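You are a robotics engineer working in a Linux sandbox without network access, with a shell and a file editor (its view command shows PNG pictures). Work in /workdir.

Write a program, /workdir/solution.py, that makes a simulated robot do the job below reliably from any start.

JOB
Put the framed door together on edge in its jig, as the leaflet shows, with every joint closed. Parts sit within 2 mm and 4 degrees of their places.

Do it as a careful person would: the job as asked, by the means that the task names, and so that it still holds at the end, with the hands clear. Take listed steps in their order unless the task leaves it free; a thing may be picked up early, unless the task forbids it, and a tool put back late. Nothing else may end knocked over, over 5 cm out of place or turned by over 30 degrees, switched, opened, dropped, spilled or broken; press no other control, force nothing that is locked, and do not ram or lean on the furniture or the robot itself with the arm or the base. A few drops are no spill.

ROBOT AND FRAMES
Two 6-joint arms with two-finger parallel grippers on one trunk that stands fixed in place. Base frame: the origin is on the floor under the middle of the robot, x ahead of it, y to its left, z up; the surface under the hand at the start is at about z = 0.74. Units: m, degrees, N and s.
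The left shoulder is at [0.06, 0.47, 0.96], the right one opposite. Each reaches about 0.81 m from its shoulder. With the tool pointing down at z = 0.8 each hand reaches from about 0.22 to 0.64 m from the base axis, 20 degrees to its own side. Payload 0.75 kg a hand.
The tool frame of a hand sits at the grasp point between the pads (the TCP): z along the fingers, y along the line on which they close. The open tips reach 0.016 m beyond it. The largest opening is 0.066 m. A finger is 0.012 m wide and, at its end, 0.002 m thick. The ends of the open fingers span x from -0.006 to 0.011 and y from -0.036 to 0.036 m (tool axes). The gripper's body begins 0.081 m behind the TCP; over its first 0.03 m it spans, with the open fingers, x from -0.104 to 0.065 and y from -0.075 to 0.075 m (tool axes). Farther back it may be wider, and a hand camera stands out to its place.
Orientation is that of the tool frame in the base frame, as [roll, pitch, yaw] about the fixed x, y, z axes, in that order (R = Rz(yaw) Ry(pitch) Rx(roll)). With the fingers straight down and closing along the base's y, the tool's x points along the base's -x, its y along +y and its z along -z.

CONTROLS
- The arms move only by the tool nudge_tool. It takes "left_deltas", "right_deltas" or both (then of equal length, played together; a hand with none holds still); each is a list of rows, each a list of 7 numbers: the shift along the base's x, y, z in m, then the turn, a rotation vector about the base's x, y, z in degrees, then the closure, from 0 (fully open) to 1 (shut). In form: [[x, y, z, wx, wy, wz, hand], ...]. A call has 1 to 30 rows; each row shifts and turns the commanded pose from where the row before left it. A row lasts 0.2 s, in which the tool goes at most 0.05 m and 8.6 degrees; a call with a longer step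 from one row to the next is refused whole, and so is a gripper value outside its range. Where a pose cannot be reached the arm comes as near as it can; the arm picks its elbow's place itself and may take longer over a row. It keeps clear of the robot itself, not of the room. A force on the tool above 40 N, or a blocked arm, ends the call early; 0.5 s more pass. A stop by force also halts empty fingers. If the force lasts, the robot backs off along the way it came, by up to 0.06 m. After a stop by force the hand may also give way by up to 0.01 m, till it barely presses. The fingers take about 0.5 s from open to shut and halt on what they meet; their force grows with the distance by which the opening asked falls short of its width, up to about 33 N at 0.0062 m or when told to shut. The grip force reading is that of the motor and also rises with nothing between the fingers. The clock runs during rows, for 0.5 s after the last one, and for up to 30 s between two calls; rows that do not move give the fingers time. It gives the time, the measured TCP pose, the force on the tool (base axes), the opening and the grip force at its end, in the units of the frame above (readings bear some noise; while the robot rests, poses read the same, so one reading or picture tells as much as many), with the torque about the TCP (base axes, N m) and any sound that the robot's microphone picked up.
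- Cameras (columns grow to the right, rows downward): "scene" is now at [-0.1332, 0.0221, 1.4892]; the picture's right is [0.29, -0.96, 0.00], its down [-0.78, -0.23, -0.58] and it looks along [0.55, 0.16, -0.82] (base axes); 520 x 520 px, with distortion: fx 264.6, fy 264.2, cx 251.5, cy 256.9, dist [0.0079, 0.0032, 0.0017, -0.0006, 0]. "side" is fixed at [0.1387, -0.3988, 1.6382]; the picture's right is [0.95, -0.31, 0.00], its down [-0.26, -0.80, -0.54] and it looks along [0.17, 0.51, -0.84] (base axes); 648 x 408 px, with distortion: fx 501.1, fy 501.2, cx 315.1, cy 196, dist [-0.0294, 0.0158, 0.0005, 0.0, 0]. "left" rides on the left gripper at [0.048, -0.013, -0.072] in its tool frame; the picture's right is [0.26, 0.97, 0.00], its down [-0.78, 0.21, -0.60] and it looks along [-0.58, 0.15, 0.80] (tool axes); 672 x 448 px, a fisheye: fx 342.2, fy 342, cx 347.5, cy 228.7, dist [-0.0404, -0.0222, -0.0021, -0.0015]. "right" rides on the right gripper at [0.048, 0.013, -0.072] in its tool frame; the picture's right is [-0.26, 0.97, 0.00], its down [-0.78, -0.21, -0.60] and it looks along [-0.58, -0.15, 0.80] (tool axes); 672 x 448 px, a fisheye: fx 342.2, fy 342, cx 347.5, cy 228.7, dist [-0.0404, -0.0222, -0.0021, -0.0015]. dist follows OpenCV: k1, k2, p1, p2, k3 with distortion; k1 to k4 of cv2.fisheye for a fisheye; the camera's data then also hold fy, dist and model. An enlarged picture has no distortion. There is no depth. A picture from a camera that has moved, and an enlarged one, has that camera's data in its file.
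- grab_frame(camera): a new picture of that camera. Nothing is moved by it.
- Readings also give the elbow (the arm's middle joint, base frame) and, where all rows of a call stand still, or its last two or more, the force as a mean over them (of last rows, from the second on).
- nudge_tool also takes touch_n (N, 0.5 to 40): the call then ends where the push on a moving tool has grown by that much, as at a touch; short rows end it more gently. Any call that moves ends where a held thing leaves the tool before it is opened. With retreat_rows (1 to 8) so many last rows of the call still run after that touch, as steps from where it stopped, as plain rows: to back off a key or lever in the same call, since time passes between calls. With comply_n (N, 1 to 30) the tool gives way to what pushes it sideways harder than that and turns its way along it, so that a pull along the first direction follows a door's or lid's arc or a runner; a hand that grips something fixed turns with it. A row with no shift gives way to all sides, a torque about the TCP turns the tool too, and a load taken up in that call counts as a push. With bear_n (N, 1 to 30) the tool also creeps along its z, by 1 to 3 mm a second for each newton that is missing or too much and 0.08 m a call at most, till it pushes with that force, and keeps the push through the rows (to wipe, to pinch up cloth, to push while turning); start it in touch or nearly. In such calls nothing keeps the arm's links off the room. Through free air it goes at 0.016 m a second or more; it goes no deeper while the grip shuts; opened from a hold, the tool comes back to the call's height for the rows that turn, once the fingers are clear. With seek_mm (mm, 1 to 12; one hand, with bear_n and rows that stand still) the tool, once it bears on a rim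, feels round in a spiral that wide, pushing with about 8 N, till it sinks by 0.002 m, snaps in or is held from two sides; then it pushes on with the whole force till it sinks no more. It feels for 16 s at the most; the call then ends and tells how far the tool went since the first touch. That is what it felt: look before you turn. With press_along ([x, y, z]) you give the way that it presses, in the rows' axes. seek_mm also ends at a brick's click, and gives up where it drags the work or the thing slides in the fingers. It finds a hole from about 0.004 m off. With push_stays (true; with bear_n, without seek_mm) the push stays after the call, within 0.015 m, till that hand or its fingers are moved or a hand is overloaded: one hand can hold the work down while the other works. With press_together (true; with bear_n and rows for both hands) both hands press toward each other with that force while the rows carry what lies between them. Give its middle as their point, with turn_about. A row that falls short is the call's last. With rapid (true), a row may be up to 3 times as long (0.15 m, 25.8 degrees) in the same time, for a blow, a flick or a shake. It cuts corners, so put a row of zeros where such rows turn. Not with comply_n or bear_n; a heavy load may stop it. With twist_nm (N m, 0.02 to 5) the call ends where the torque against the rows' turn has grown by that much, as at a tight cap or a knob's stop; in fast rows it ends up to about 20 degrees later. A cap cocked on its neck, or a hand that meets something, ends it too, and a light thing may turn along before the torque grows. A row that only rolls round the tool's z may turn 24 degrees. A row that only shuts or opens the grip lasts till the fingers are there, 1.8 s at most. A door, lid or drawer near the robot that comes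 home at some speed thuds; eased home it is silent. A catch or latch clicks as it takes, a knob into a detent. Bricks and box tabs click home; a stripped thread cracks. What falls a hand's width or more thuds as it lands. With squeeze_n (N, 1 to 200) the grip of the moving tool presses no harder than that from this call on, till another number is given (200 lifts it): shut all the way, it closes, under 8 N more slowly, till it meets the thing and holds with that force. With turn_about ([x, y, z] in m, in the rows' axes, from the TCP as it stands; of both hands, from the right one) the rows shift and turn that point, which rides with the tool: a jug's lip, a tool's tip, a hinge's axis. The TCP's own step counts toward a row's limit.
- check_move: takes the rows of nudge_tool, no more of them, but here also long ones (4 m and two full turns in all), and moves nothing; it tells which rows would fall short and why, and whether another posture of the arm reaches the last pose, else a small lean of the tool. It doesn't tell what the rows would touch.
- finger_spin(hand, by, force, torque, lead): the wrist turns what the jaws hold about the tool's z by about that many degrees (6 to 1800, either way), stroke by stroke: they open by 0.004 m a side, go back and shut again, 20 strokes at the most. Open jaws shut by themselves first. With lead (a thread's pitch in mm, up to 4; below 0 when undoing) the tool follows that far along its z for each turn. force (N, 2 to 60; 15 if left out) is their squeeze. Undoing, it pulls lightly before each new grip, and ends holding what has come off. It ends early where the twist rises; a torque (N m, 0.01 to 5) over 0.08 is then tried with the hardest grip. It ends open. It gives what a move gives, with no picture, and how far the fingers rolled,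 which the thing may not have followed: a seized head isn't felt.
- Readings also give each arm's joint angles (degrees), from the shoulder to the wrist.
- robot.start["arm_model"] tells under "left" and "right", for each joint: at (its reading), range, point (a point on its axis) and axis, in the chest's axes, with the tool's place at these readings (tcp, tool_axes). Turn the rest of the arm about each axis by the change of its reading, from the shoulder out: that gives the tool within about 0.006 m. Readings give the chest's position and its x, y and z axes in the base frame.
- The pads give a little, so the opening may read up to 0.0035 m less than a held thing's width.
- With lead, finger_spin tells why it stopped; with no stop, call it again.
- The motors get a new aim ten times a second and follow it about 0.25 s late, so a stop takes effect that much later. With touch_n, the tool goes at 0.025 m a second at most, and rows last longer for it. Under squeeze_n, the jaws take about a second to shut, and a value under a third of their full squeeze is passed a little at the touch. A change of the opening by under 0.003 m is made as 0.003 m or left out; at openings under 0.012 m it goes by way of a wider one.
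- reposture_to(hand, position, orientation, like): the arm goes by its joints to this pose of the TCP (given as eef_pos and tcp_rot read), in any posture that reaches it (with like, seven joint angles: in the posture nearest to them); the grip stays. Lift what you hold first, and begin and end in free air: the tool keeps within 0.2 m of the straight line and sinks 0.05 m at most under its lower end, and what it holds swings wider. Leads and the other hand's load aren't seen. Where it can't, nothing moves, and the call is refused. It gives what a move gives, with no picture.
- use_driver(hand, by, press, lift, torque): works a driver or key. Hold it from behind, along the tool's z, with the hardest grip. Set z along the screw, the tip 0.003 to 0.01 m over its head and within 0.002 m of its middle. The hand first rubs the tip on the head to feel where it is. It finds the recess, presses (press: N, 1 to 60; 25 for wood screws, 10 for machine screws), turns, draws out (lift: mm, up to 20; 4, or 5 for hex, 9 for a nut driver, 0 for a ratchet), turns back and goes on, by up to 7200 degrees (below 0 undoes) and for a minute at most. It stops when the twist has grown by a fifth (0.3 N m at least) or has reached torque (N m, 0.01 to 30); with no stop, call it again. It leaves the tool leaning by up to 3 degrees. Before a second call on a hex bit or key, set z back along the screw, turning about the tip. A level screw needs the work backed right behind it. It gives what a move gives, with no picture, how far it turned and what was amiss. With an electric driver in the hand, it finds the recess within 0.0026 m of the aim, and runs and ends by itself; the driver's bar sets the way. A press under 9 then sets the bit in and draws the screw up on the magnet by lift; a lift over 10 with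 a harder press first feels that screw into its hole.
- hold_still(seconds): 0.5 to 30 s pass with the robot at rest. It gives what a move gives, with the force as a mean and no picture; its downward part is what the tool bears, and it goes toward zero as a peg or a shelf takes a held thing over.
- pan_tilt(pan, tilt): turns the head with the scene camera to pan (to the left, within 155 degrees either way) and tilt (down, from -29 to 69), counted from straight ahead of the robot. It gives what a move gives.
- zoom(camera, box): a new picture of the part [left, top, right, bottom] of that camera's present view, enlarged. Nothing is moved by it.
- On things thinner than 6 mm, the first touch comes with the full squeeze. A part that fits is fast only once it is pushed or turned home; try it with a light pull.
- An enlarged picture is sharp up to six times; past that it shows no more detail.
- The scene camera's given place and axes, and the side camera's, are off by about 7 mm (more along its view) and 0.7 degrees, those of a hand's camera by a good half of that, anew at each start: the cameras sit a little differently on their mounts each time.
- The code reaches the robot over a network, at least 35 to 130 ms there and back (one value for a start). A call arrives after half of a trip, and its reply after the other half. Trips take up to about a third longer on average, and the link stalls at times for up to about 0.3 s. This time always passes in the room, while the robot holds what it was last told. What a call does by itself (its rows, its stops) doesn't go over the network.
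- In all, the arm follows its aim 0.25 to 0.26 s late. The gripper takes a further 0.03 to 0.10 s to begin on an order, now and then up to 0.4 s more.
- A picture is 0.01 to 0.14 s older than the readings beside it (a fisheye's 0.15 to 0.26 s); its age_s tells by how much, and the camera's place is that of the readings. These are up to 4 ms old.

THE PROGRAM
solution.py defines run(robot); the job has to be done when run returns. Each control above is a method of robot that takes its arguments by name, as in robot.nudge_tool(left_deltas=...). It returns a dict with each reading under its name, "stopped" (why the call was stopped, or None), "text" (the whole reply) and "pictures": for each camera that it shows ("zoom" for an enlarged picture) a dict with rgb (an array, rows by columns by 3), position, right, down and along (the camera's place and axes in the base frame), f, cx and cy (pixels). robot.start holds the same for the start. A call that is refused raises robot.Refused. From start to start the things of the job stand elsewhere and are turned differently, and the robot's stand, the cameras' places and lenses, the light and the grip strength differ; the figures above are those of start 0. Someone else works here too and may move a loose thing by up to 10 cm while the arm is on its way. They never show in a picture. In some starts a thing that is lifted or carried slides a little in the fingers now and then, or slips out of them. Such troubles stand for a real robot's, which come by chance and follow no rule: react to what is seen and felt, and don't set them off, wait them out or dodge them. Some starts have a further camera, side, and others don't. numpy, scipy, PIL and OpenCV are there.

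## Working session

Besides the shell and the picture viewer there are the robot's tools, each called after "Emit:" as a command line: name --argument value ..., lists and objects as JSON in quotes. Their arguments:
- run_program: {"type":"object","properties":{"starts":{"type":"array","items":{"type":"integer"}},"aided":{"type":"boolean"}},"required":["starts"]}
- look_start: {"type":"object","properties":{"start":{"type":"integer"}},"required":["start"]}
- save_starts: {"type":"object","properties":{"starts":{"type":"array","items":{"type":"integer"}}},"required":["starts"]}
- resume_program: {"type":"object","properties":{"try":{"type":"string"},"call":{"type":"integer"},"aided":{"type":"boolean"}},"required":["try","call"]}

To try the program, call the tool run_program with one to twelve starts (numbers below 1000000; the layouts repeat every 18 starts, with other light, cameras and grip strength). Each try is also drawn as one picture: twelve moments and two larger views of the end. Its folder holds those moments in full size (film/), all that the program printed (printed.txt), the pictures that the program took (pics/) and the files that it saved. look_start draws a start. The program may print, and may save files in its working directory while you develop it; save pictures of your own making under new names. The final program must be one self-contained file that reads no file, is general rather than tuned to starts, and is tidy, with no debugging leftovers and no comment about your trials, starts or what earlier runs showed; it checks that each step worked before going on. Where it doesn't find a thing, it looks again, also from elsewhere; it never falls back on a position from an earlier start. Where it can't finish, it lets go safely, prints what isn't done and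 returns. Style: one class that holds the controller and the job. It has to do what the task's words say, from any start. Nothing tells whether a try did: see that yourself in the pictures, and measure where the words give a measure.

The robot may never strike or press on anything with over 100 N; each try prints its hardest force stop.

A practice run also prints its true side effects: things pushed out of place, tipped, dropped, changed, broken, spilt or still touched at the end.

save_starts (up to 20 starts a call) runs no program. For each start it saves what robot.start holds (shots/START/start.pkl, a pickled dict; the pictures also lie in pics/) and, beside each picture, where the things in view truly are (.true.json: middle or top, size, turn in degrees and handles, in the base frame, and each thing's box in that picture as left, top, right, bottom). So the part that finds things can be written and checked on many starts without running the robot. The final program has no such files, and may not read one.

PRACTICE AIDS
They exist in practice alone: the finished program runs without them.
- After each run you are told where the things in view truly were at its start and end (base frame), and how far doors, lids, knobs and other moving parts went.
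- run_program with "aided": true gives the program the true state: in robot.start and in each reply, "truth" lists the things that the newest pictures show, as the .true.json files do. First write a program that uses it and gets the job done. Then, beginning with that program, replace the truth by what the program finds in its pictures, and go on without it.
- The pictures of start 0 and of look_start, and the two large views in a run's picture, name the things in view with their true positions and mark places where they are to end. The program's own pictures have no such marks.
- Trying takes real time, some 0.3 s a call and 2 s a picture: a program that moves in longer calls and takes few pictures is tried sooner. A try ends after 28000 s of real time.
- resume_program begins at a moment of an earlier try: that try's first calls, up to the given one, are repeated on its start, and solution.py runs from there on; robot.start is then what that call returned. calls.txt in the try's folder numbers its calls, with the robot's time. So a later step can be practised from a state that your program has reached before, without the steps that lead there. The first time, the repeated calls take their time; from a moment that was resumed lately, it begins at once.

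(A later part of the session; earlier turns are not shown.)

```bash
cd /workdir && cat src/n_job.py
```

```text
    # ------------------------------------------------------------ choosing hands and grasps

    def strain(self, hand, part, grasps):
        """How awkward each grasp is with the part in a pose; infinite where it is plainly out of reach."""
        tools = part @ grasps.frames
        ahead, pads = tools[:, :3, 2], tools[:, :3, 3] + tools[:, :3, :3] @ PAD
        arm = self.posture(hand)
        wrist = tools[:, :3, 3] - ahead * np.linalg.norm(arm.tool[:3, 3] - arm.points[4]) - arm.points[1]
        reach = np.linalg.norm(wrist, axis=1)
        lever = np.abs((np.cross(part[:3, 3] - pads, Z) * tools[:, :3, 1]).sum(1))
        cost = (lever / 0.06) ** 2 + 1.2 * (1 + ahead[:, 2]) + (np.maximum(reach - 0.55, 0) / 0.04) ** 2
        return np.where((reach < 0.594) & (ahead[:, 2] < -0.15), cost, np.inf)

    def fits(self, hand, tools, opening, pieces, margin):
        """Whether the hand can well take these poses, the first of them open and clear of the pieces."""
        joints = []
        for tool in tools:
            joints.append(self.joints_for(hand, tool, 7 * DEG))
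            if joints[-1] is None or np.abs(joints[-1] - joints[0]).max() > 45 * DEG:
                return False
        bodies = self.bodies(hand, joints[0], opening)
        return clearance(bodies[:2], pieces) > margin and clearance(bodies[2:4], pieces) > 8 * MM

    def cheapest(self, costs, surcharge, count):
        """A few cheap ones of many choices as (cost, index), best first; an infinite surcharge rules a choice out."""
        order = np.argsort(costs + self.random.uniform(0, 0.1, len(costs)))
        order = np.r_[order[:2000], order[2000::6]]
        totals = ((costs[index] + surcharge(index), index) for index in order if np.isfinite(costs[index]))
        return sorted(itertools.islice((total for total in totals if np.isfinite(total[0])), count))

    def rise(self, name):
        """How far a part has to be lifted to be clear of all around it."""
        around = self.obstacles(None, name)
        return next((rise for rise in np.arange(0, 0.14, 5 * MM)
                     if clearance([(FORMS[name], shifted(self.poses[name], rise * Z))], around) > 0.017), 0.03)

    def ways_in(self, name, ends):
        """The ways to set a part in: by which hand, which end first and which way round."""
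        joint, base, ways = JOINTS[name], self.base(name), []
        for hand, end, twin in itertools.product(HANDS, ends, twins(name)):
            seat = seat_of(name, base, end) @ twin
            above = on_way_in(name, base, seat, end, joint.depth + 0.02, joint.inset, joint.tilt)
            ways.append(Way(hand, seat, above, 0.6 * (end * base[1, 0] * self.arms[hand].side < 0), end, twin))
        return ways

    def ways_down(self, name):
        """Ways to lay a part on a free spot of the board; the panel goes back into its holder."""
        form, board, around = FORMS[name], self.poses["board"], self.obstacles(None, name)
        spots = list(board @ HOMES[name] @ twins(name))
        for _ in range(5000 * (name != "panel")):
            place = carry(board, self.random.uniform(-1, 1, 3) * (0.28, 0.13, 0))
            spots.append(laid_flat(form, pose(place, Rotation.from_quat(self.random.normal(size=4)).as_matrix()), board))
        free = (spot for spot in spots if (name == "panel" or spot[2, 3] - board[2, 3] < 0.03
                                           and clearance([(form, shifted(spot, 8 * MM * Z))], around) > 7 * MM))
        return [Way(hand, spot, shifted(spot, 0.04 * Z), 0) for spot in itertools.islice(free, 12) for hand in HANDS]

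    def plan(self, name, ways, grasps):
        """Chooses how to bring a part to the end of one of the ways, with one or two handovers if no one of the grasps
        does it all. Gives the holds in their order and the way, or None."""
        part, form, holder = self.poses[name], FORMS[name], self.holder(name)
        itself, rise = solids([(form, np.eye(4))]), self.rise(name)
        around, loose = self.obstacles(None, name), solids(self.things(name, "board"))
        taking = {hand: self.strain(hand, part, grasps) for hand in HANDS}
        if holder:
            arm = self.arms[holder]
            grasps.frames[0], grasps.widths[0], grasps.openings[0], grasps.flaws[0] = inverse(arm.grip), arm.width, arm.opening, 0
            taking = {hand: np.where((np.arange(len(grasps.frames)) == 0) & (hand == holder), 0, np.inf) for hand in HANDS}

        def hold(hand, index):
            return SimpleNamespace(hand=hand, grasp=grasps.frames[index], width=grasps.widths[index], opening=grasps.openings[index])

        def crowding(hand, index, resting, above):
            grasp, width, opening = grasps.frames[index], grasps.widths[index], grasps.openings[index]
            tools = [resting @ grasp, backed_off(resting @ grasp, 0.045), above @ grasp]
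            if clearance([(PALM, grasp)], itself) < 5 * MM or not self.fits(hand, tools, opening, around, 0):
                return np.inf
            opened, shut = (clearance(hand_shapes(tools[0], gap), loose) for gap in (opening, width))
            return (max(0.012 - min(opened, shut), 0) / 0.007) ** 2 if shut > 4 * MM else np.inf

        def to_take(hand, index):
            return 0 if holder else crowding(hand, index, part, shifted(part, rise * Z))

        def to_set(way, index):
            return crowding(way.hand, index, way.seat, way.above)

        def to_take_and_set(way, index):
            cost = to_take(way.hand, index)
            return cost + to_set(way, index) if np.isfinite(cost) else cost

        def setting(way):
            return np.maximum(self.strain(way.hand, way.above, grasps), self.strain(way.hand, way.seat, grasps)) + grasps.flaws + way.cost

        def linked(*holds):
            for giver, taker in zip(holds, holds[1:]):
                taker.meeting = self.meeting_pose(form, giver, taker, around)
                if taker.meeting is None:
                    return False
            return True

        direct = [(cost, way, index) for way in ways for cost, index in self.cheapest(
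            setting(way) + 0.5 * taking[way.hand], lambda index: to_take_and_set(way, index), 20)]
        if direct:
            _, way, index = min(direct, key=lambda entry: entry[0])
            return [hold(way.hand, index)], way
        takes = [(cost, hold(hand, index)) for hand in HANDS
                 for cost, index in self.cheapest(taking[hand] + grasps.flaws, lambda index: to_take(hand, index), 150)]
        sets = [(cost, hold(way.hand, index), way) for way in ways
                for cost, index in self.cheapest(setting(way), lambda index: to_set(way, index), 600 // len(ways))]
        pairs = [(first + last, giver, setter, way) for first, giver in takes for last, setter, way in sets]
        pairs.sort(key=lambda entry: entry[0])
        for _, giver, setter, way in pairs:
            if giver.hand != setter.hand and linked(giver, setter):
                return [giver, setter], way
        sound = np.flatnonzero(grasps.flaws < 0.5)
        for _, giver, setter, way in [pair for pair in pairs if pair[1].hand == pair[2].hand][:300]:
            for index in self.random.choice(sound, 60):
                middle = hold(other_hand(giver.hand), index)
                if can_meet(giver, middle) and can_meet(middle, setter) and linked(giver, middle, setter):
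                    return [giver, middle, setter], way
        return None

    def meeting_pose(self, form, giver, taker, around):
        """The lowest pose over the board in which one hand can take a part from the other, each from its own side."""
        if not can_meet(giver, taker):
            return None
        first, second = giver.grasp, taker.grasp
        down, across = unit(first[:3, 2] + second[:3, 2]), unit(first[:3, 2] - second[:3, 2])
        toward = self.arms[taker.hand].side * Y
        for height, lean in itertools.product(np.arange(0.06, 0.23, 0.02), (15, 35, -5)):
            ahead = turn(-lean * DEG * Y) @ -Z
            axes = np.c_[ahead, toward, np.cross(ahead, toward)] @ np.c_[down, across, np.cross(down, across)].T
            meeting = pose((self.poses["jig"][0, 3] - 0.1, 0, WORK_MIDDLE[2] + height), axes)
            if clearance([(form, meeting)], around) > 0.025 and all(
                    self.fits(hold.hand, [meeting @ hold.grasp, meeting @ hold.grasp @ pose(-0.05 * Z)], hold.opening, around, 0.025)
                    for hold in (giver, taker)):
                return meeting
        return None

    # ------------------------------------------------------------ taking and letting go

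    def close_on(self, name, hold):
        """Brings the open hand from near by around a part and shuts it."""
        hand, near = hold.hand, hold.grasp @ pose(-0.02 * Z)
        self.glide(hand, self.poses[name] @ near)
        self.settle(hand, self.poses[name] @ near)
        self.look_at(name)
        self.glide(hand, self.poses[name] @ hold.grasp, pace=0.006)
        self.settle(hand, self.poses[name] @ hold.grasp)
        self.shut_fingers(hand)
        if not max(hold.width - 5 * MM, 2.5 * MM) < self.arms[hand].width < hold.width + 3 * MM:
            raise Trouble(f"the fingers didn't close on the {name}")

    def hold(self, hand, name):
        arm = self.arms[hand]
        arm.grip = inverse(self.tool(hand)) @ self.poses[name]
        if not arm.load:
            arm.load, arm.first_grip = name, arm.grip

    def is_barely_held(self, hand):
        """Whether a part has turned far in the fingers, or slid till the pads are at its edge."""
        arm = self.arms[hand]
        pad, first = (carry(inverse(grip), PAD) for grip in (arm.grip, arm.first_grip))
        margin = (FORMS[arm.load].body - np.abs(pad))[np.abs(arm.grip[1, :3]) < 0.7].min()
        turned = np.linalg.norm(step_between(arm.first_grip, arm.grip)[3:])
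        return margin < 3 * MM and np.linalg.norm(pad - first) > 8 * MM or turned > 18 * DEG

    def check_grip(self, hand):
        if self.is_barely_held(hand):
            raise Trouble(f"the {self.arms[hand].load} has slid in the fingers")

    def let_go(self, hand):
        self.arms[hand].load = None
        self.open_fingers(hand, self.arms[hand].opening)

    def lift(self, hand):
        """Lifts the held part clear, tilted or less high where the arm doesn't reach, and sees that it came along."""
        name = self.arms[hand].load
        for _ in range(3):
            tool, rise = self.tool(hand), (self.rise(name) + 3 * MM) * Z
            ups = (shifted(swung(tool, self.poses[name][:3, 3], tilt * DEG * tool[:3, 1]), share * rise)
                   for share in (1, 0.7, 0.4) for tilt in (0, 4, -4, 8, -8))
            self.glide(hand, next((up for up in ups if self.joints_for(hand, up, 2 * DEG) is not None), tool), pace=0.008)
            self.look_at(name)
            if self.rise(name) < 8 * MM:
                return

    def back_out(self, hand):
        """Takes an open hand a little out of the work, the straight way that has most room."""
        tool, pieces = self.tool(hand), self.obstacles(hand)
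        outs = [out for size in (0.045, 0.02) for out in (backed_off(tool, size), tool @ pose(-size * Z), shifted(tool, size * Z))
                if self.joints_for(hand, out, 2 * DEG) is not None]
        if outs:
            self.glide(hand, max(outs, key=lambda out: min(clearance(hand_shapes(out, self.arms[hand].width), pieces), 0.015)))

    def draw_back(self, hand):
        """Opens an empty hand, takes it out of the work and parks it."""
        if self.arms[hand].closure == 1:
            self.let_go(hand)
        if self.room(hand, self.arms[hand].joints, self.obstacles(hand)) < 0.02:
            self.back_out(hand)
        self.travel(hand, self.parking(hand))

    def pick_up(self, name, hold):
        self.open_fingers(hold.hand, hold.opening)
        self.travel(hold.hand, backed_off(self.poses[name] @ hold.grasp, 0.045))
        self.look_at(name)
        self.close_on(name, hold)
        self.set_in.discard(name)
        self.hold(hold.hand, name)
        self.lift(hold.hand)

    def hand_over(self, name, taker):
        giver = self.holder(name)
        self.steer(giver, taker.meeting, far=True)
        self.open_fingers(taker.hand, taker.opening)
        self.travel(taker.hand, self.poses[name] @ taker.grasp @ pose(-0.05 * Z))
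        self.look_at(name)
        self.close_on(name, taker)
        self.arms[giver].load = None
        self.hold(taker.hand, name)
        self.let_go(giver)
        self.glide(giver, self.tool(giver) @ pose(-0.05 * Z))
        self.travel(giver, self.parking(giver))
        self.look_at(name)

    def fetch(self, name, ways):
        """Takes a part, if it isn't held yet, into the hold for the best of the ways: with the fingertips alone
        where there is no room for more. Gives that way."""
        plan = (self.plan(name, ways, grasps_of(FORMS[name], 7 * MM, 22 * MM))
                or self.plan(name, ways, grasps_of(FORMS[name], 1.5 * MM, 9 * MM)))
        if not plan:
            raise Trouble(f"the hands can't bring the {name} to its place")
        holds, way = plan
        self.note("plan", name, way.end, [(h.hand, h.grasp[:3, 3] * 1e3, h.grasp[:3, 2], float(h.width)) for h in holds], holds[-1].meeting[:3, 3] if len(holds) > 1 else "")  # DEV
        self.draw_back(other_hand(holds[0].hand))
        if not self.holder(name):
            self.pick_up(name, holds[0])
        for taker in holds[1:]:
            self.hand_over(name, taker)
        return way

    def put_down(self, name):
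        way = self.fetch(name, self.ways_down(name))
        self.steer(way.hand, way.above, far=True)
        self.look_at(name)
        self.steer(way.hand, shifted(way.seat, 0.02 * Z))
        self.steer(way.hand, shifted(way.seat, -3 * MM * Z), pace=0.004, free=False)
        self.draw_back(way.hand)

    # ------------------------------------------------------------ setting in

    def steer(self, hand, *parts, far=False, **options):
        """Moves the held part through poses near by, or by a free way to a far one."""
        tools = [part @ inverse(self.arms[hand].grip) for part in parts]
        (self.travel if far else self.glide)(hand, *tools, **options)

    def mouth(self, name, end):
        """The middle of the opening (or tenon) that a part's corner has to meet at one end, as it stands now."""
        joint, base = JOINTS[name], self.base(name)
        corner = seat_of(name, base, end)[:3, 3] + base[:3, :3] @ (end * joint.lead[0], 0, joint.lead[1] + joint.depth)
        mate = joint.on
        if name in ("panel", "upper stile"):
            mate = next(rail for rail in RAILS if self.end_of(rail) == end)
        return carry(self.poses[mate], carry(inverse(self.poses[mate]), corner) * (1, 0, 1))

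    def corner_miss(self, name, end):
        """How far the held part's lower corner at one end is from its opening: along the slot, across it and upward."""
        along, up = JOINTS[name].lead
        part, axes = self.poses[name], self.base(name)[:3, :3]
        return (carry(part, np.rint(part[:3, :3].T @ axes) @ (end * along, 0, up)) - self.mouth(name, end)) @ axes

    def is_in(self, name, end):
        _, across, height = self.corner_miss(name, end)
        return height < -2 * MM and abs(across) < 7 * MM

    def coming_in(self, name, way, height, inset, tilt=0.0, aside=0.0):
        """The part's pose on its way in, with its leading corner in line with the opening or aside from that."""
        base = self.base(name)
        part = on_way_in(name, base, seat_of(name, base, way.end) @ way.twin, way.end, height, inset, tilt)
        return shifted(part, base[:3, 1] * (aside + (self.mouth(name, way.end) - base[:3, 3]) @ base[:3, 1]))

    def find_mouth(self, name, end, pose_for, free):
        """Lowers a corner onto its opening, looks, and tries again beside that until it has gone in.

        pose_for(aside, height) gives the part's pose with that corner beside and over the opening.
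        Gives how far aside the hand had to aim."""
        hand, aside = self.holder(name), 0.0
        for attempt in range(6):
            self.steer(hand, pose_for(aside, 13 * MM), pose_for(aside, 6 * MM), pace=0.005, free=free)
            self.look_at(name)
            self.note("  hover", self.corner_miss(name, end) * 1e3)  # DEV
            if free:
                self.check_grip(hand)
            self.steer(hand, pose_for(aside, 4 * MM), pace=0.004, free=free)
            for depth in (7 + attempt, 11 + attempt):
                self.steer(hand, pose_for(aside, -min(depth, 13) * MM), pace=0.003, free=False)
                self.look_at(name)
                self.note("peck", name, end, "trim", round(aside * 1e3, 2), "miss", self.corner_miss(name, end) * 1e3)  # DEV
                if self.is_in(name, end):
                    return aside
                if self.corner_miss(name, end)[2] > -0.5 * MM:
                    break
            aside -= 0.6 * self.corner_miss(name, end)[1]
        raise Trouble(f"the {name} doesn't go in")

    def enter(self, name, way):
        """Gets the tilted part's leading corner into its opening and slides it along to the stop."""
        joint = JOINTS[name]
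        self.steer(way.hand, self.coming_in(name, way, joint.depth + 0.02, joint.inset, joint.tilt), far=True)
        self.look_at(name)
        aside = self.find_mouth(name, way.end, lambda aside, height: self.coming_in(
            name, way, joint.depth + height, joint.inset, joint.tilt, aside), True)
        slide = [self.coming_in(name, way, joint.depth - 8 * MM, inset, joint.tilt, aside) for inset in (joint.inset, against(name))]
        self.steer(way.hand, *slide, pace=0.003, free=False)
        self.look_at(name)
        self.note("slid", self.corner_miss(name, way.end) * 1e3, self.corner_miss(name, -way.end) * 1e3)  # DEV
        if not self.is_in(name, way.end):
            raise Trouble(f"the {name} came out again")
        return aside

    def level_stile(self, name, way, aside):
        """Lowers a stile's far end into place, pressing harder toward the stop each time that it lands on the rim."""
        joint = JOINTS[name]
        for push, depth in ((1, 10 * MM), (1.7, 13 * MM), (2.4, 15 * MM), (3, 17 * MM)):
            levelling = [self.coming_in(name, way, joint.depth - depth, push * against(name), tilt, aside)
                         for tilt in ((depth + 8 * MM) / (2 * joint.lead[0]), 0)]
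            self.steer(way.hand, *levelling, pace=0.003, free=False)
            self.look_at(name)
            self.note("level", push, self.corner_miss(name, way.end) * 1e3, self.corner_miss(name, -way.end) * 1e3)  # DEV
            if self.is_in(name, -way.end):
                return
        raise Trouble(f"the far end of the {name} doesn't go in")

    def level_panel(self, way, aside):
        """Swings the panel's far corner into the other rail's groove."""
        joint, end = JOINTS["panel"], way.end
        span = 2 * joint.lead[0]

        def far_corner(beside, height):
            part = self.coming_in("panel", way, joint.depth - 0.014, against("panel"), (0.014 + height) / span, aside)
            beside += (self.mouth("panel", -end) - self.mouth("panel", end)) @ self.base("panel")[:3, 1] - aside
            return swung(part, self.mouth("panel", end), -end * beside / span * Z)

        self.find_mouth("panel", -end, far_corner, False)
        self.steer(way.hand, self.coming_in("panel", way, joint.depth - 0.02, 0, 0, aside), pace=0.004, free=False)

    def press_home(self, name, way, aside):
        """Brings the level part to its place along the jig and presses it down until its joints are closed."""
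        inset, corners = against(name) * (name in RAILS), corners_of(FORMS[name])
        self.steer(way.hand, self.coming_in(name, way, 4 * MM, inset, 0, aside), pace=0.004, free=False)
        self.look_at(name)
        beyond = way.end * self.off_centre(name) * (name not in RAILS)
        for press in np.array([5, 7, 9, 11]) * MM:
            if abs(beyond) > MM:
                inset += np.clip(beyond, -2 * MM, 2 * MM)
            heights = (4 * MM, -press) if abs(beyond) > MM else (-press,)
            self.steer(way.hand, *[self.coming_in(name, way, height, inset, 0, aside) for height in heights], pace=0.004, free=False)
            self.look_at(name)
            gap = (carry(self.poses[name], corners) - carry(self.seat(name), corners))[:, 2].max()
            beyond = way.end * self.off_centre(name)
            self.note("seated", round(press * 1e3), "gap", round(gap * 1e3, 1), "beyond", round(beyond * 1e3, 2), "inset", round(inset * 1e3, 1), step_between(self.seat(name), self.poses[name]) * U)  # DEV
            if gap < 2.5 * MM and abs(beyond) < 1.4 * MM:
                return
        if gap > 7 * MM:
            raise Trouble(f"the {name} doesn't go down")

    def set_part(self, name, way):
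        """Sets the held part into the frame: tilted, one corner first, along to the end, level and down."""
        aside = self.enter(name, way)
        if name == "panel":
            self.level_panel(way, aside)
        elif name not in RAILS:
            self.level_stile(name, way, aside)
        self.press_home(name, way, aside)
        self.let_go(way.hand)
        self.set_in.add(name)
        self.back_out(way.hand)
        self.look_at(name)

    # ------------------------------------------------------------ the job

    def next_step(self):
        """The first part of the leaflet that isn't in the door yet, and the ends at which it may go in.
        Of the rails, one that is held comes first, then one that stands in the frame, then the right one."""
        name = next((name for name in PARTS if name not in self.set_in), None)
        if name not in RAILS:
            return name, (-1, 1)
        ends = {1, -1} - {self.end_of(rail) for rail in RAILS if rail in self.set_in}
        loose = [rail for rail in RAILS if rail not in self.set_in and rail in self.poses]
        near = [rail for rail in loose if self.end_of(rail) in ends and apart(RAIL, self.poses[rail], self.seat(rail)) < 0.05]
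        name = max(loose, key=lambda rail: (bool(self.holder(rail)), rail in near, -self.poses[rail][1, 3]), default=name)
        return name, (self.end_of(name) if name in near else max(ends),)

    def take_step(self, name, ends):
        """Sets a part in; but first lays down what is held wrongly or badly, and later parts that are in the frame."""
        for hand, arm in self.arms.items():
            if arm.load and (arm.load != name or self.is_barely_held(hand)):
                return self.put_down(arm.load)
        if self.lost:
            raise Trouble(f"the {' and the '.join(self.lost)} can't be found")
        for later in reversed(PARTS):
            if JOINTS[later].stage > JOINTS[name].stage and apart(FORMS[later], self.poses[later], self.seat(later)) < 0.03:
                return self.put_down(later)
        way = self.fetch(name, self.ways_in(name, ends))
        self.check_grip(way.hand)
        self.set_part(name, way)

    def clear_hands(self):
        """Parks the empty hands and lifts what the others hold."""
        for hand in sorted(HANDS, key=lambda hand: bool(self.arms[hand].load)):
            if self.arms[hand].load:
                self.lift(hand)
            else:
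                self.draw_back(hand)
                self.reposture(hand)

    def build(self):
        """Goes through the leaflet, looking anew before each step, until the door stands with the hands clear."""
        troubles = Counter()
        for _ in range(ROUNDS):
            try:
                if not self.ready:
                    self.get_ready()
                self.clear_hands()
                self.survey()
                name, ends = self.next_step()
                if not name:
                    print("The door stands in its jig with all joints closed.")
                    return
                self.take_step(name, ends)
                troubles.clear()
            except (Trouble, self.robot.Refused) as trouble:
                print(f"Looking again: {trouble}.")
                self.note("TROUBLE", trouble)  # DEV
                troubles[str(trouble)] += 1
                if troubles[str(trouble)] == PATIENCE:
                    break
        self.give_up()

    def give_up(self):
        """Lays down what is held, parks the hands and tells what is missing."""
        for hand, arm in self.arms.items():
            try:
                if arm.load:
                    self.put_down(arm.load)
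                if self.ready:
                    self.draw_back(hand)
            except (Trouble, self.robot.Refused) as trouble:
                print(f"The {hand} hand stays where it is: {trouble}.")
        print("Not done. Not in the door:", ", ".join(name for name in PARTS if name not in self.set_in) or "nothing")
```

```bash
cd /workdir && cat src/a_geom.py src/c_arm.py src/d_things.py src/g_grasps.py
```

```text
"""Puts a framed door together on edge in its jig."""
import heapq
import itertools
from collections import Counter, namedtuple
from types import SimpleNamespace

import cv2
import numpy as np
from scipy.spatial.transform import Rotation

MM = 1e-3
DEG = np.pi / 180
X, Y, Z = np.eye(3)
HANDS = ("left", "right")
BLUE, WOOD, BOARD, OTHER = 1, 2, 3, 4
DOWN = np.diag([-1.0, 1.0, -1.0])
WORK_MIDDLE = np.array([0.45, 0.0, 0.758])
ROUNDS, PATIENCE = 30, 4


# ---------------------------------------------------------------- poses

def turn(vector):
    """Rotation matrix of a rotation vector."""
    return cv2.Rodrigues(np.array(vector, float))[0]


def turn_vector(matrix):
    return Rotation.from_matrix(matrix).as_rotvec()


def pose(place=(0, 0, 0), axes=np.eye(3)):
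    result = np.eye(4)
    result[:3, :3], result[:3, 3] = axes, place
    return result


def inverse(frame):
    return pose(-frame[:3, :3].T @ frame[:3, 3], frame[:3, :3].T)


def carry(frame, points):
    return np.asarray(points) @ frame[:3, :3].T + frame[:3, 3]


def moved(frame, step):
    """The frame shifted by step[:3] and turned about its own origin by step[3:], in outer axes."""
    return pose(frame[:3, 3] + step[:3], turn(step[3:]) @ frame[:3, :3])


def step_between(start, end):
    return np.r_[end[:3, 3] - start[:3, 3], turn_vector(end[:3, :3] @ start[:3, :3].T)]


def shifted(frame, shift):
    return pose(frame[:3, 3] + shift, frame[:3, :3])


def swung(frame, pivot, vector):
    """The frame turned about a point of the outer frame."""
    axes = turn(vector)
    return pose(pivot - axes @ pivot, axes) @ frame


def levered(lever):
    """How a step of a frame moves another one that rides on it at the end of a lever."""
    return np.block([[np.eye(3), np.cross(lever, np.eye(3))], [np.zeros((3, 3)), np.eye(3)]])


def unit(vectors):
    return vectors / np.maximum(np.linalg.norm(vectors, axis=-1, keepdims=True), 1e-12)


# ---------------------------------------------------------------- shapes

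def box(x, y, z, paint):
    """A box given by its spans in mm."""
    spans = np.sort(np.array([x, y, z], float), axis=1) * MM
    return spans[:, 0], spans[:, 1], paint


def trough(length, width, height, slot_length, slot_width, depth, paint):
    """A bar with a closed slot in its top, as five boxes about its middle."""
    a, b, c, d, e = length / 2, width / 2, height / 2, slot_length / 2, slot_width / 2
    boxes = [box((-a, a), (-b, b), (-c, c - depth), paint)]
    for side in (-1, 1):
        boxes.append(box((-a, a), (side * e, side * b), (-c, c), paint))
        boxes.append(box((side * d, side * a), (-b, b), (-c, c), paint))
    return boxes


def shape(boxes):
    """Faces (as half-spaces) of a union of boxes, and points 1 mm apart along its edges."""
    low, high, paint = (np.array(column) for column in zip(*boxes))
    cuts = [np.unique(np.r_[low[:, axis], high[:, axis]].round(7)) for axis in range(3)]
    middles = np.stack(np.meshgrid(*[(c[1:] + c[:-1]) / 2 for c in cuts], indexing="ij"), -1)[..., None, :]
    filled = np.pad(((middles > low) & (middles < high)).all(-1).any(-1), 1).astype(int)
    points, tangents, outline = [], [], []
    for axis in range(3):
        others = [a for a in range(3) if a != axis]
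        cells = filled.transpose(axis, *others)
        around = cells[:, 1:, 1:] + cells[:, 1:, :-1] + cells[:, :-1, 1:] + cells[:, :-1, :-1]
        change = np.diff(around % 2, axis=0).transpose(1, 2, 0)
        for (j, k, first), (_, _, last) in zip(np.argwhere(change > 0), np.argwhere(change < 0)):
            along = np.arange(cuts[axis][first] + 0.7 * MM, cuts[axis][last] - 0.5 * MM, MM)
            line = np.empty((len(along), 3))
            line[:, axis], line[:, others] = along, (cuts[others[0]][j], cuts[others[1]][k])
            points.append(line)
            outline.append(line[np.linspace(0, len(line) - 1, len(line) // 12 + 2).astype(int)] if len(line) > 5 else line[:0])
            tangents.append(np.tile(np.eye(3)[axis], (len(along), 1)))
    return SimpleNamespace(
        normals=np.tile(np.r_[np.eye(3), -np.eye(3)], (len(low), 1, 1)), offsets=np.c_[high, -low], paint=paint,
        points=np.concatenate(points), tangents=np.concatenate(tangents), outline=np.concatenate(outline),
        lines=np.repeat(np.arange(len(points)), [len(line) for line in points]),
        half=np.abs(np.r_[low, high]).max(0), body=np.abs(np.r_[low, high][np.tile(paint == paint[0], 2)]).max(0))


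def solids(placed):
    """All convex pieces of some (shape, pose) pairs, in the outer frame."""
    normals = [form.normals @ frame[:3, :3].T for form, frame in placed]
    offsets = [form.offsets + n @ frame[:3, 3] for (form, frame), n in zip(placed, normals)]
    return SimpleNamespace(normals=np.concatenate(normals), offsets=np.concatenate(offsets),
                           paint=np.concatenate([form.paint for form, _ in placed]))


def cast(pieces, origin, rays):
    """Distance, paint and face normal of what each ray meets first."""
    normals = pieces.normals.transpose(1, 0, 2).astype(np.float32)
    room = (pieces.offsets - pieces.normals @ origin).T.astype(np.float32)[:, :, None]
    closing = normals @ rays.T.astype(np.float32)
    reach = room / np.where(closing == 0, np.float32(1e-12), closing)
    entries = np.where(closing < 0, reach, -np.inf)
    enter, leave = entries.max(0), np.where(closing >= 0, reach, np.inf).min(0)
    distance = np.where((enter < leave) & (enter > 0), enter, 9.0)
    piece, index = distance.argmin(0), np.arange(len(rays))
    face = entries[:, piece, index].argmax(0)
    distance = distance[piece, index]
    return distance, np.where(distance < 9, pieces.paint[piece], 0), pieces.normals[piece, face]


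def clearance(placed, pieces):
    """About the least distance from the edges of some placed shapes to the pieces; below 0 where they overlap."""
    points = np.concatenate([carry(frame, form.outline) for form, frame in placed]).astype(np.float32)
    normals, offsets = pieces.normals.astype(np.float32), pieces.offsets.astype(np.float32)
    middle = points.mean(0)
    near = (normals @ middle - offsets).max(1) < np.linalg.norm(points - middle, axis=1).max() + 0.05
    return (normals[near].transpose(1, 0, 2) @ points.T - offsets[near].T[:, :, None]).max(0).min(initial=0.05)


# ---------------------------------------------------------------- arms

# For each joint: how far a weight's moment (kg m) bends it, and the slack that friction leaves, unloaded and per moment.
SOFTNESS = np.array([0, 1.23, 1.15, 6.9, 2.8, 0]) * DEG
SLACK = np.array([0.28, 0.29, 0.29, 0.1, 0.08, 0.25]) * DEG
GEAR_LOSS = np.array([0, 0.45, 0.36, 1.5, 0, 0]) * DEG


def other_hand(hand):
    return HANDS[hand == "left"]


def arm_chain(start, hand):
    """The six working joints of an arm, in the base frame."""
    model = start["arm_model"][hand]
    chest = pose(start["chest position"], Rotation.from_matrix(np.array(start["chest axes"]).T).as_matrix())
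    used = np.flatnonzero(np.any(model["axis"], axis=1))
    tool = pose(model["tcp"], Rotation.from_matrix(np.array(model["tool_axes"]).T).as_matrix())
    return SimpleNamespace(
        used=used, at=np.array(model["at"])[used] * DEG, limits=np.array(model["range"])[used].T * DEG,
        points=carry(chest, model["point"])[used], axes=unit(np.array(model["axis"])[used] @ chest[:3, :3].T),
        tool=chest @ tool)


def forward(chain, joints):
    """The tool's pose, how it moves with each joint, and a point on each joint's axis."""
    frame, axes, points = np.eye(4), np.empty((6, 3)), np.empty((6, 3))
    for joint, angle in enumerate(joints - chain.at):
        axes[joint], points[joint] = frame[:3, :3] @ chain.axes[joint], carry(frame, chain.points[joint])
        frame = swung(frame, points[joint], angle * axes[joint])
    tool = frame @ chain.tool
    return SimpleNamespace(tool=tool, points=points, axes=axes,
                           slopes=np.c_[np.cross(axes, tool[:3, 3] - points), axes].T)


def weight_moments(arm, load):
    """About the moments (kg m) on the joints from the weight of the arm's elbow, wrist and hand, and of a load (kg)."""
    elbow, wrist, tool = arm.points[2], arm.points[4], arm.tool[:3, 3]
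    masses = ((elbow, 1.0, 2), (wrist, 0.8, 4), ((wrist + tool) / 2, 0.9, 6), (tool, load, 6))
    return sum(mass * (np.arange(6) < bearers) * (arm.axes * np.cross(place - arm.points, -Z)).sum(1)
               for place, mass, bearers in masses)


def angle_about(axis, start, end):
    across = axis[[1, 2, 0]] * start[[2, 0, 1]] - axis[[2, 0, 1]] * start[[1, 2, 0]]
    return np.arctan2(across @ end, start @ end - (axis @ start) * (axis @ end))


def backward(chain, tool):
    """Joint angles that give a tool pose with the elbow up and the wrist bent down; None out of reach."""
    axes, (_, shoulder, elbow, _, wrist, _) = chain.axes, chain.points
    motion = tool @ inverse(chain.tool)
    upper, fore, reach = elbow - shoulder, wrist - elbow, carry(motion, wrist) - shoulder
    cosine = (reach @ reach - upper @ upper - fore @ fore) / (2 * np.sqrt((upper @ upper) * (fore @ fore)))
    if abs(cosine) > 1:
        return None
    change = np.empty(6)
    change[0] = angle_about(axes[0], upper + fore, reach)
    change[2] = np.arccos(cosine) - angle_about(axes[2], upper, fore)
    waist = turn(change[0] * axes[0])
    change[1] = angle_about(axes[1], upper + turn(change[2] * axes[2]) @ fore, reach @ waist)
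    rest = (waist @ turn((change[1] + change[2]) * axes[1])).T @ motion[:3, :3]
    bent = np.arccos(np.clip(axes[3] @ rest @ axes[5], -1, 1))
    reversed_roll = abs(angle_about(axes[4], axes[3], axes[5]) - chain.at[4]) > 0.3
    change[4] = (np.pi - bent if reversed_roll else bent) - chain.at[4]
    pitch = turn(change[4] * axes[4])
    change[3] = angle_about(axes[3], pitch @ axes[5], rest @ axes[5])
    change[5] = angle_about(axes[5], axes[4], (turn(change[3] * axes[3]) @ pitch).T @ rest @ axes[4])
    joints = (chain.at + change + np.pi) % (2 * np.pi) - np.pi
    for _ in range(2):
        arm = forward(chain, joints)
        miss = step_between(arm.tool, tool)
        joints += np.linalg.solve(arm.slopes.T @ arm.slopes + 1e-6 * np.eye(6), arm.slopes.T @ miss)
    return joints


def read_joints(chain, reply, hand):
    """Joint angles from a reply, sharpened by its finer reading of the tool's place."""
    joints = np.array(reply[hand + "_joint angles"])[chain.used] * DEG
    arm = forward(chain, joints)
    tool = pose(reply[hand + "_eef_pos"], Rotation.from_euler("xyz", reply[hand + "_tcp_rot"], degrees=True).as_matrix())
    weights = np.repeat([0.1 * DEG / (0.1 * MM), 1], 3)
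    slopes = arm.slopes * weights[:, None]
    return joints + np.linalg.solve(slopes.T @ slopes + np.eye(6), slopes.T @ (step_between(arm.tool, tool) * weights))


# ---------------------------------------------------------------- the things and the robot's own shape

def board_boxes():
    """The board with its holders and fences, about the middle of its top: x along it, y away from the robot."""
    boxes = [box((-350, 350), (-170, 170), (-18, 0), BOARD)]
    for end in (-1, 1):
        boxes.append(box((-100, 100), (50 + 41 * end, 50 + 52.6 * end), (0, 10), WOOD))
        boxes.append(box((166 * end, 177.6 * end), (25, 75), (0, 10), WOOD))
        for side in (-1, 1):
            boxes.append(box((-275 + 4 * side, -275 + 17.2 * side), (50 + 58 * end, 50 + 82 * end), (0, 16), WOOD))
            for middle in (-175, 175):
                boxes.append(box((middle + 88 * end, middle + 112 * end), (-100 + 10.5 * side, -100 + 24 * side),
                                 (0, 16), WOOD))
    return boxes


def rail_boxes():
    """An upright rail with its groove toward x."""
    boxes = [box((-25, 12), (-9.5, 9.5), (-48, 48), BLUE)]
    for side in (-1, 1):
        boxes.append(box((-25, 25), (3.3 * side, 9.5 * side), (-48, 48), BLUE))
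        boxes.append(box((-18.5, 12), (-2.9, 2.9), (48 * side, 60 * side), WOOD))
    return boxes


STILE = shape(trough(296, 19, 50, 284, 6.6, 13, BLUE))
RAIL = shape(rail_boxes())
FORMS = {"board": shape(board_boxes()), "jig": shape(trough(330, 80, 35, 297.2, 20.2, 20, WOOD)),
         "lower stile": STILE, "first rail": RAIL, "second rail": RAIL,
         "panel": shape([box((-110.5, 110.5), (-3, 3), (-60, 60), BLUE)]), "upper stile": STILE}
PARTS = list(FORMS)[2:]
WOOD_DENSITY = 600
RAILS = ("first rail", "second rail")
# Where the board has places for the things, in its own frame.
HOMES = {"board": pose(), "jig": pose((0, 0.05, 0.0175)), "lower stile": pose((-0.175, -0.1, 0.025)),
         "first rail": pose((0.222, 0.06, 0.0095), turn(90 * DEG * X)),
         "second rail": pose((0.307, 0.06, 0.0095), turn(90 * DEG * X)),
         "panel": pose((-0.275, 0.05, 0.06), turn(90 * DEG * Z)),
         "upper stile": pose((0.175, -0.1, 0.025), turn(np.pi * X))}

# The table, and the room behind the board where the leaflet stands.
TABLE = shape([box((-700, 700), (-350, 500), (-60, -18), BOARD)])
BACKDROP = shape([box((-400, 400), (235, 500), (-18, 260), OTHER)])

# A finger in the tool's frame, from its inner face outward: (z from, z to, x from, x to, thickness).
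FINGER_SLICES = ((6, 16.5, -7.5, 11.5, 5), (-6, 6, -10, 13, 8), (-20, -6, -14, 16, 11), (-36, -20, -19, 20, 15),
                 (-55, -36, -25, 25, 20), (-82, -55, -28, 28, 26))
FINGERS = [shape([box((a, b), (0, side * thick), (low, high), OTHER) for low, high, a, b, thick in FINGER_SLICES])
           for side in (-1, 1)]
PALM = shape([box((-28, 28), (-76, 76), (-116, -80), OTHER), box((-32, 32), (-35, 35), (-225, -116), OTHER),
              box((-106, -28), (-27, 27), (-150, -88), OTHER), box((28, 68), (-27, 27), (-98, -66), OTHER)])
LINK = shape([box((-25, 325), (-42, 42), (-35, 35), OTHER)])
STAND = shape([box((-400, 198), (-600, 600), (-180, -155), OTHER)])


# ---------------------------------------------------------------- grasps and joints

PAD = np.array([2.5, 0, 8]) * MM
WIDEST = 0.066


def grasps_of(form, least_depth, spare):
    """All ways to pinch a part with the pads at least so deep and the open fingers so much wider than it:
    tool poses in its frame, their widths and openings, and how poorly the pads lie on it."""
    half, frames, widths, flaws = form.body, [], [], []
    for closing in np.flatnonzero(half < 0.028):
        plane = [axis for axis in range(3) if axis != closing]
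        spans = [np.linspace(-1, 1, 2 * int(size / (2 * MM + size / 22)) + 1) * (size - 2 * MM) for size in half[plane]]
        spots = np.zeros((len(spans[0]) * len(spans[1]), 3))
        spots[:, plane] = list(itertools.product(*spans))
        for angle, sign in itertools.product(np.arange(0, 360, 7.5) * DEG, (-1, 1)):
            ahead, across = (np.cos(angle), np.sin(angle)) @ np.eye(3)[plane], sign * np.eye(3)[closing]
            axes = np.c_[np.cross(across, ahead), across, ahead]
            depth = ((half + spots * np.sign(ahead)) / np.maximum(np.abs(ahead), 1e-6))[:, plane].min(1)
            edge = (half - np.abs(spots + 5 * MM * ahead))[:, plane].min(1)
            good = (depth > least_depth) & (depth < 0.042) & (edge > 2 * MM)
            frames += [pose(spot - axes @ PAD, axes) for spot in spots[good]]
            widths += [2 * half[closing]] * good.sum()
            flaws += list(np.maximum(0.02 - depth[good], 0) / 0.008 + np.maximum(0.01 - edge[good], 0) / 0.008)
    return SimpleNamespace(frames=np.array(frames), widths=np.array(widths), flaws=np.array(flaws),
                           openings=np.minimum(np.array(widths) + spare, WIDEST))


def hand_shapes(tool, width):
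    return [(finger, tool @ pose(side * width / 2 * Y)) for finger, side in zip(FINGERS, (-1, 1))] + [(PALM, tool)]


def can_meet(giver, taker):
    """Whether two hands have room to hold a part at once, coming from different sides."""
    first, second = giver.grasp, taker.grasp
    if np.linalg.norm(carry(first, PAD) - carry(second, PAD)) < 0.03 or abs(first[:3, 2] @ second[:3, 2] + 0.15) > 0.65:
        return False
    return clearance(hand_shapes(second, taker.opening), solids(hand_shapes(first, giver.opening))) > 0.012


def backed_off(tool, distance):
    """The tool drawn back along its fingers and upward."""
    return shifted(tool, distance * unit(0.6 * Z - tool[:3, 2]))


# How a part goes into the frame, one end first, in the frame's axes (x along the jig's slot, z up).
# stage: its step in the leaflet; on: what its place is measured from; height: of its middle over that thing's;
# lead: the corner that enters first, from the part's middle; depth: how far that sinks in all;
# inset: how far short of its place along x it enters; tilt: at that time.
Joint = namedtuple("Joint", "stage on height lead depth inset tilt")
RAIL_JOINT = Joint(3, "lower stile", 73 * MM, (18.5 * MM, -60 * MM), 12 * MM, 9 * MM, 8 * DEG)
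JOINTS = {"lower stile": Joint(2, "jig", 22.5 * MM, (148 * MM, -25 * MM), 20 * MM, 9 * MM, 4 * DEG),
          "first rail": RAIL_JOINT, "second rail": RAIL_JOINT,
          "panel": Joint(4, "lower stile", 72 * MM, (110.5 * MM, -60 * MM), 109 * MM, 5 * MM, 8 * DEG),
          "upper stile": Joint(5, "lower stile", 146 * MM, (141.5 * MM, -25 * MM), 12 * MM, -6 * MM, 7 * DEG)}
RAIL_PLACE = 123 * MM
# How a hand brings a part to rest at a seat, from a pose above it; into the frame, with which end first and which way round.
Way = namedtuple("Way", "hand seat above cost end twin", defaults=[None, None])


def seat_of(name, base, end):
    """A part's pose in the finished door; for a rail, at that end (1 or -1 along the base's x)."""
    if FORMS[name] is RAIL:
        return base @ pose((end * RAIL_PLACE, 0, JOINTS[name].height), turn(np.pi * (end > 0) * Z))
    return base @ pose(JOINTS[name].height * Z, turn(np.pi * (name == "upper stile") * X))


def against(name):
    """The inset at which a part bears lightly on the stop at its leading end."""
    return -np.sign(JOINTS[name].inset) * 2.5 * MM


def on_way_in(name, base, seat, end, height, inset, tilt):
    """The part's pose with its leading corner at a height over its last place, set back and tilted."""
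    along, up = JOINTS[name].lead
    corner = seat[:3, 3] + base[:3, :3] @ (end * along, 0, up)
    return shifted(swung(seat, corner, end * tilt * base[:3, 1]), base[:3, :3] @ (-end * inset, 0, height))
```

```bash
cd /workdir && sed -n 236,276p src/m_class.py; cat src/z_dev.py; cat main5.py main3.py; cat build.sh ed.py
```

```text
            if all(self.is_within_range(hand, joints) for joints in corners[1:3]) and all(
                    self.room(hand, joints, pieces) > least_room(joints) for joints in way[1:]):
                return way
        raise Trouble(f"no free way for the {hand} arm")

    def travel(self, hand, tool):
        """Takes the tool to a pose by a way that keeps clear of everything."""
        arm, goal = self.arms[hand], self.joints_for(hand, tool)
        if goal is None:
            raise Trouble(f"the {hand} hand can't reach where it should go")
        if np.abs(goal - arm.wanted).max() < DEG:
            return
        cost, way = np.inf, None
        for bow in [0 * X] + [size * side for size in (0.04, 0.09) for side in (X, -X, Y, -Y)]:
            cost, way = self.find_way(hand, goal, bow, 0.85 * cost) or (cost, way)
        if way is None:
            way = self.detour(hand, goal)
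            self.note("  detour", len(way))  # DEV
        for _ in range(2):
            way[1:-1] = (way[:-2] + 2 * way[1:-1] + way[2:]) / 4
        self.play(hand, self.spaced(hand, way[1:], 0.02 if arm.load else 0.032))

    def parking(self, hand):
        """A pose out of the way from which the hand's camera sees the door from the side."""
        place = np.array([0.3, 0.5 * self.arms[hand].side, 1.06])
        jig = self.poses["jig"][:3, 3] if "jig" in self.poses else WORK_MIDDLE
        axes = turn(-45 * DEG * Y) @ DOWN
        return pose(place, turn(angle_about(Z, axes @ self.arms[hand].mount[:3, 2], jig - place) * Z) @ axes)

    def reposture(self, hand):
        """Parks an empty arm by its joints, after which its aim is known exactly."""
        arm, tool = self.arms[hand], self.parking(hand)
        aim = backward(arm.chain, tool)
        like = np.zeros(7)
        like[arm.chain.used] = aim / DEG
        angles = Rotation.from_matrix(tool[:3, :3]).as_euler("xyz", degrees=True)
        self.take_reply(self.robot.reposture_to(hand=hand, position=tool[:3, 3].tolist(), orientation=angles.tolist(),
                                                like=like.tolist()))
        arm.aim, arm.wanted, arm.way = aim, aim + self.lag(hand, aim), np.zeros(6)

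    def open_fingers(self, hand, opening):


# ================================================================ DEV
import pickle, time, traceback
np.set_printoptions(precision=2, suppress=True, linewidth=200)
U = np.r_[[1e3] * 3, [1 / DEG] * 3]
LOG = open("log.txt", "w")


def log(*a):
    print(*a, file=LOG, flush=True)


def draw_fit(poses, fit, path):
    ims = []
    for v in {id(e.view): e.view for e in fit.edges}.values():
        im = (255 * (np.clip(v.image[..., ::-1], 0, 255) / 255) ** 0.7).astype(np.uint8).copy()
        for e in fit.edges:
            if e.view is v:
                for p, m, w in zip(project(v, poses[v.camera], carry(poses[e.name], e.local))[0], e.miss, e.weight):
                    cv2.circle(im, (int(round(p[0])), int(round(p[1]))), 1, (0, 255, 0) if abs(m) < 1.2 and w > 0.03 else (0, 0, 255), -1)
        ims.append(cv2.resize(im, (int(560 * im.shape[1] / im.shape[0]), 560), interpolation=cv2.INTER_AREA))
    if ims:
        cv2.imwrite(path, np.hstack(ims), [cv2.IMWRITE_JPEG_QUALITY, 88])


class Counting:
    """Counts calls, keeps the newest truth."""
    def __init__(self, robot):
        self.r, self.start, self.Refused, self.calls, self.truth, self.shots = robot, robot.start, robot.Refused, 0, [], []

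    def __getattr__(self, name):
        def call(**k):
            self.calls += 1
            assert self.calls < 1300, 'too long'
            reply = getattr(self.r, name)(**k)
            if name == "zoom":
                self.shots.append((self.calls, k["camera"]))
                t = reply.get("truth")
                if t:
                    self.truth += t["things"] if isinstance(t, dict) else t
            elif name == "nudge_tool":
                self.truth = []
                text = reply.get("text", "")
                if reply.get("stopped") or "sound" in text.lower() or "thud" in text.lower():
                    log("  REPLY", self.calls, reply.get("stopped"), {k: v for k, v in reply.items() if "sound" in k or "heard" in k}, text[:300].replace("\n", " | "))
            return reply
        return call


class Dev(DoorBuilder):
    n = 0
    cur = None

    def save(self, tag, extra):
        state = {k: v for k, v in self.__dict__.items() if k not in ("robot", "lenses", "reply")}
        state["reply"] = {k: v for k, v in self.reply.items() if k not in ("pictures", "truth")}
        state["lenses"] = {c: {k: (v if k != "rgb" else np.broadcast_to(np.uint8(0), np.shape(v))) for k, v in p.items() if k != "rgb"} | {"shape": np.shape(p["rgb"])} for c, p in self.lenses.items()}
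        pickle.dump((state, self.robot.calls, extra), open(f"s{self.n + 1:03d}{tag}.pkl", "wb"))

    def true_of(self, name):
        jig = [t for t in self.robot.truth if t["name"] == "door jig"]
        if jig:
            self.true_jig = np.array(jig[0]["centre"]) + (0, 0, 0.0005)
        if name not in self.poses or not hasattr(self, "true_jig"):
            return ""
        mine = self.poses[name][:3, 3] - self.poses["jig"][:3, 3]
        c = [t for t in self.robot.truth if t["name"] == "door " + name.split()[-1]]
        if not c:
            return ""
        t = min(c, key=lambda t: np.linalg.norm(np.array(t["centre"]) - self.true_jig - mine))
        rel = np.array(t["centre"]) - self.true_jig
        return f"TRUE {np.round(rel * 1e3)} yaw{t['yaw']} tilt{t['tilt']} err{np.round((mine - rel) * 1e3, 1)}"

    def look_at(self, name, *a):
        self.cur = name
        self.save("", (name, a))
        self.before = {h: self.camera_model(h)[0] for h in HANDS}
        try:
            super().look_at(name, *a)
        finally:
            g = ""
            for h, arm in self.arms.items():
                if arm.load:
                    if self.g0n != (h, name):
                        self.g0n, self.g0 = (h, name), inverse(arm.grip)
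                    g = f"grip{np.round(step_between(self.g0, inverse(arm.grip)) * U, 1)} F{self.reply[h + '_wrist_force']}"
            log("     ", self.true_of(name), g)

    g0n = None

    def hand_view(self, hand, tool):
        self.before = None
        return super().hand_view(hand, tool)

    def fit_all(self, views, beliefs):
        fit = super().fit_all(views, beliefs)
        self.n += 1
        draw_fit(self.poses, fit, f"f{self.n:03d}.jpg")
        log(f"  f{self.n:03d} c{self.robot.calls} t={self.reply['time']}", " ".join(f"{k[:7]}={agreement(fit, k):.2f}/{fit.counts[k]}" + (f"(e{fit.hits[k, 'ends']}/{fit.counts[k, 'ends']})" if k in PARTS else "") for k in list(fit.counts) if fit.counts[k] and (k in HANDS or k == self.cur or (k in PARTS and agreement(fit, k) < 0.5 and fit.counts[k] > 30))),
            *[f"{h[0]}cam{np.round(step_between(self.camera_model(h)[0], self.poses[h]) * U, 1)}" for h in HANDS if fit.counts[h]])
        return fit

    def find_camera(self, views, camera, mean, spread):
        r = super().find_camera(views, camera, mean, spread)
        if camera not in HANDS or agreement(r, camera) < 0.6:
            log("  find_camera", camera, round(agreement(r, camera), 2), r.hits[camera], step_between(mean, self.poses[camera]) * U)
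        return r

    def note(self, *a):
        log(*a)

    moves, drops, dropped, luck = [], {}, Counter(), np.random.default_rng()

    def play(self, hand, path, rest=2, free=True):
        arm = self.arms[hand]
        rec = dict(hand=hand, free=free, n=len(path), load=arm.load, sag=arm.sag, slack=arm.slack, before=arm.joints, path=np.array(path), way0=arm.way, wanted0=arm.wanted, aim0=arm.aim, call=self.robot.calls)
        if arm.load and free and len(path) > 3 and self.drops and self.luck.random() < self.drops.get(arm.load, 0) and not self.dropped[arm.load]:
            cut = int(self.luck.integers(max(2, len(path) // 3), len(path) + 1))
            name = arm.load
            super().play(hand, path[:cut], 0, False)
            self.dropped[name] += 1
            log("DROP", name, "at", np.round((self.poses[name][:3, 3] - self.poses["jig"][:3, 3]) * 1e3))
            print("DROP", name)
            self.take_reply(self.robot.nudge_tool(**{hand + "_deltas": [[0] * 6 + [max(0.0, float(1 - (arm.width + 0.012) / 0.066))]] * 5}))
            self.take_reply(self.robot.nudge_tool(**{hand + "_deltas": [[0] * 6 + [1.0]] * 5}))
            if not arm.load:
                raise Trouble(f"the {name} slipped out of the fingers")
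            path = path[cut:]
        try:
            super().play(hand, path, rest, free)
        finally:
            rec.update(aim=arm.aim, wanted=arm.wanted, way=arm.way, joints=arm.joints, force=self.reply[hand + "_wrist_force"])
            self.moves.append(rec)

    def likeliest_pose(self, name, wide, views):
        self.k += 1
        pack = lambda v: SimpleNamespace(**{**vars(v), "image": v.image.astype(np.float16)})
        packed = {id(v): pack(v) for v in wide + views}
        if self.ready:
            pickle.dump((name, [packed[id(v)] for v in wide], [packed[id(v)] for v in views], dict(self.poses), dict(self.lost)), open(f"like{self.k:02d}.pkl", "wb"))
        return super().likeliest_pose(name, wide, views)

    k = 0

    def search_for(self, name, views):
        self.save("search", (name,))
        super().search_for(name, views)
        log("  found", name, self.true_of(name) if name in self.poses else [t for t in self.robot.truth if t["name"] == "door " + name.split()[-1]][:2])

    def plan(self, name, ends, grasps):
        self.save("plan", (name,))
        t = time.process_time()
        try:
            return super().plan(name, ends, grasps)
        finally:
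            log("  plan time", round(time.process_time() - t, 1))


def run(robot):
    job = Dev(Counting(robot))
    try:
        exec(DEV_MAIN, {**globals(), "job": job})
    except Exception:
        log(traceback.format_exc())
        print(traceback.format_exc()[-600:])
    pickle.dump((job.moves, {h: a.chain for h, a in job.arms.items()}), open("moves.pkl", "wb"))
    log("cpu", time.process_time())
job.drops = {"lower stile": 0.4, "first rail": 0.25, "second rail": 0.25, "upper stile": 0.4}
job.build()
job.build()
#!/bin/bash
# build.sh [main.py] : dev build; build.sh final : final build
cd /workdir
if [ "$1" = final ]; then cat src/[a-y]_*.py | grep -v '# DEV$' > solution.py; else
cat src/[a-x]_*.py src/z_dev.py > solution.py
{ echo "DEV_MAIN = r'''"; cat "${1:-main3.py}"; echo "'''"; } >> solution.py; fi
python3 -m py_compile solution.py
def sub(f,a,b):
    import glob
    f=glob.glob(f'/workdir/src/{f}_*.py')[0]
    s=open(f).read(); assert s.count(a)==1,(f,a,s.count(a)); open(f,'w').write(s.replace(a,b))
def between(f,a,b,new):
    """Replaces from the start of a up to (not including) b."""
    import glob
    f=glob.glob(f'/workdir/src/{f}_*.py')[0]
    s=open(f).read(); assert s.count(a)==1,(f,a,s.count(a)); i=s.index(a); j=s.index(b,i+1) if b else len(s); open(f,'w').write(s[:i]+new+s[j:])
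```

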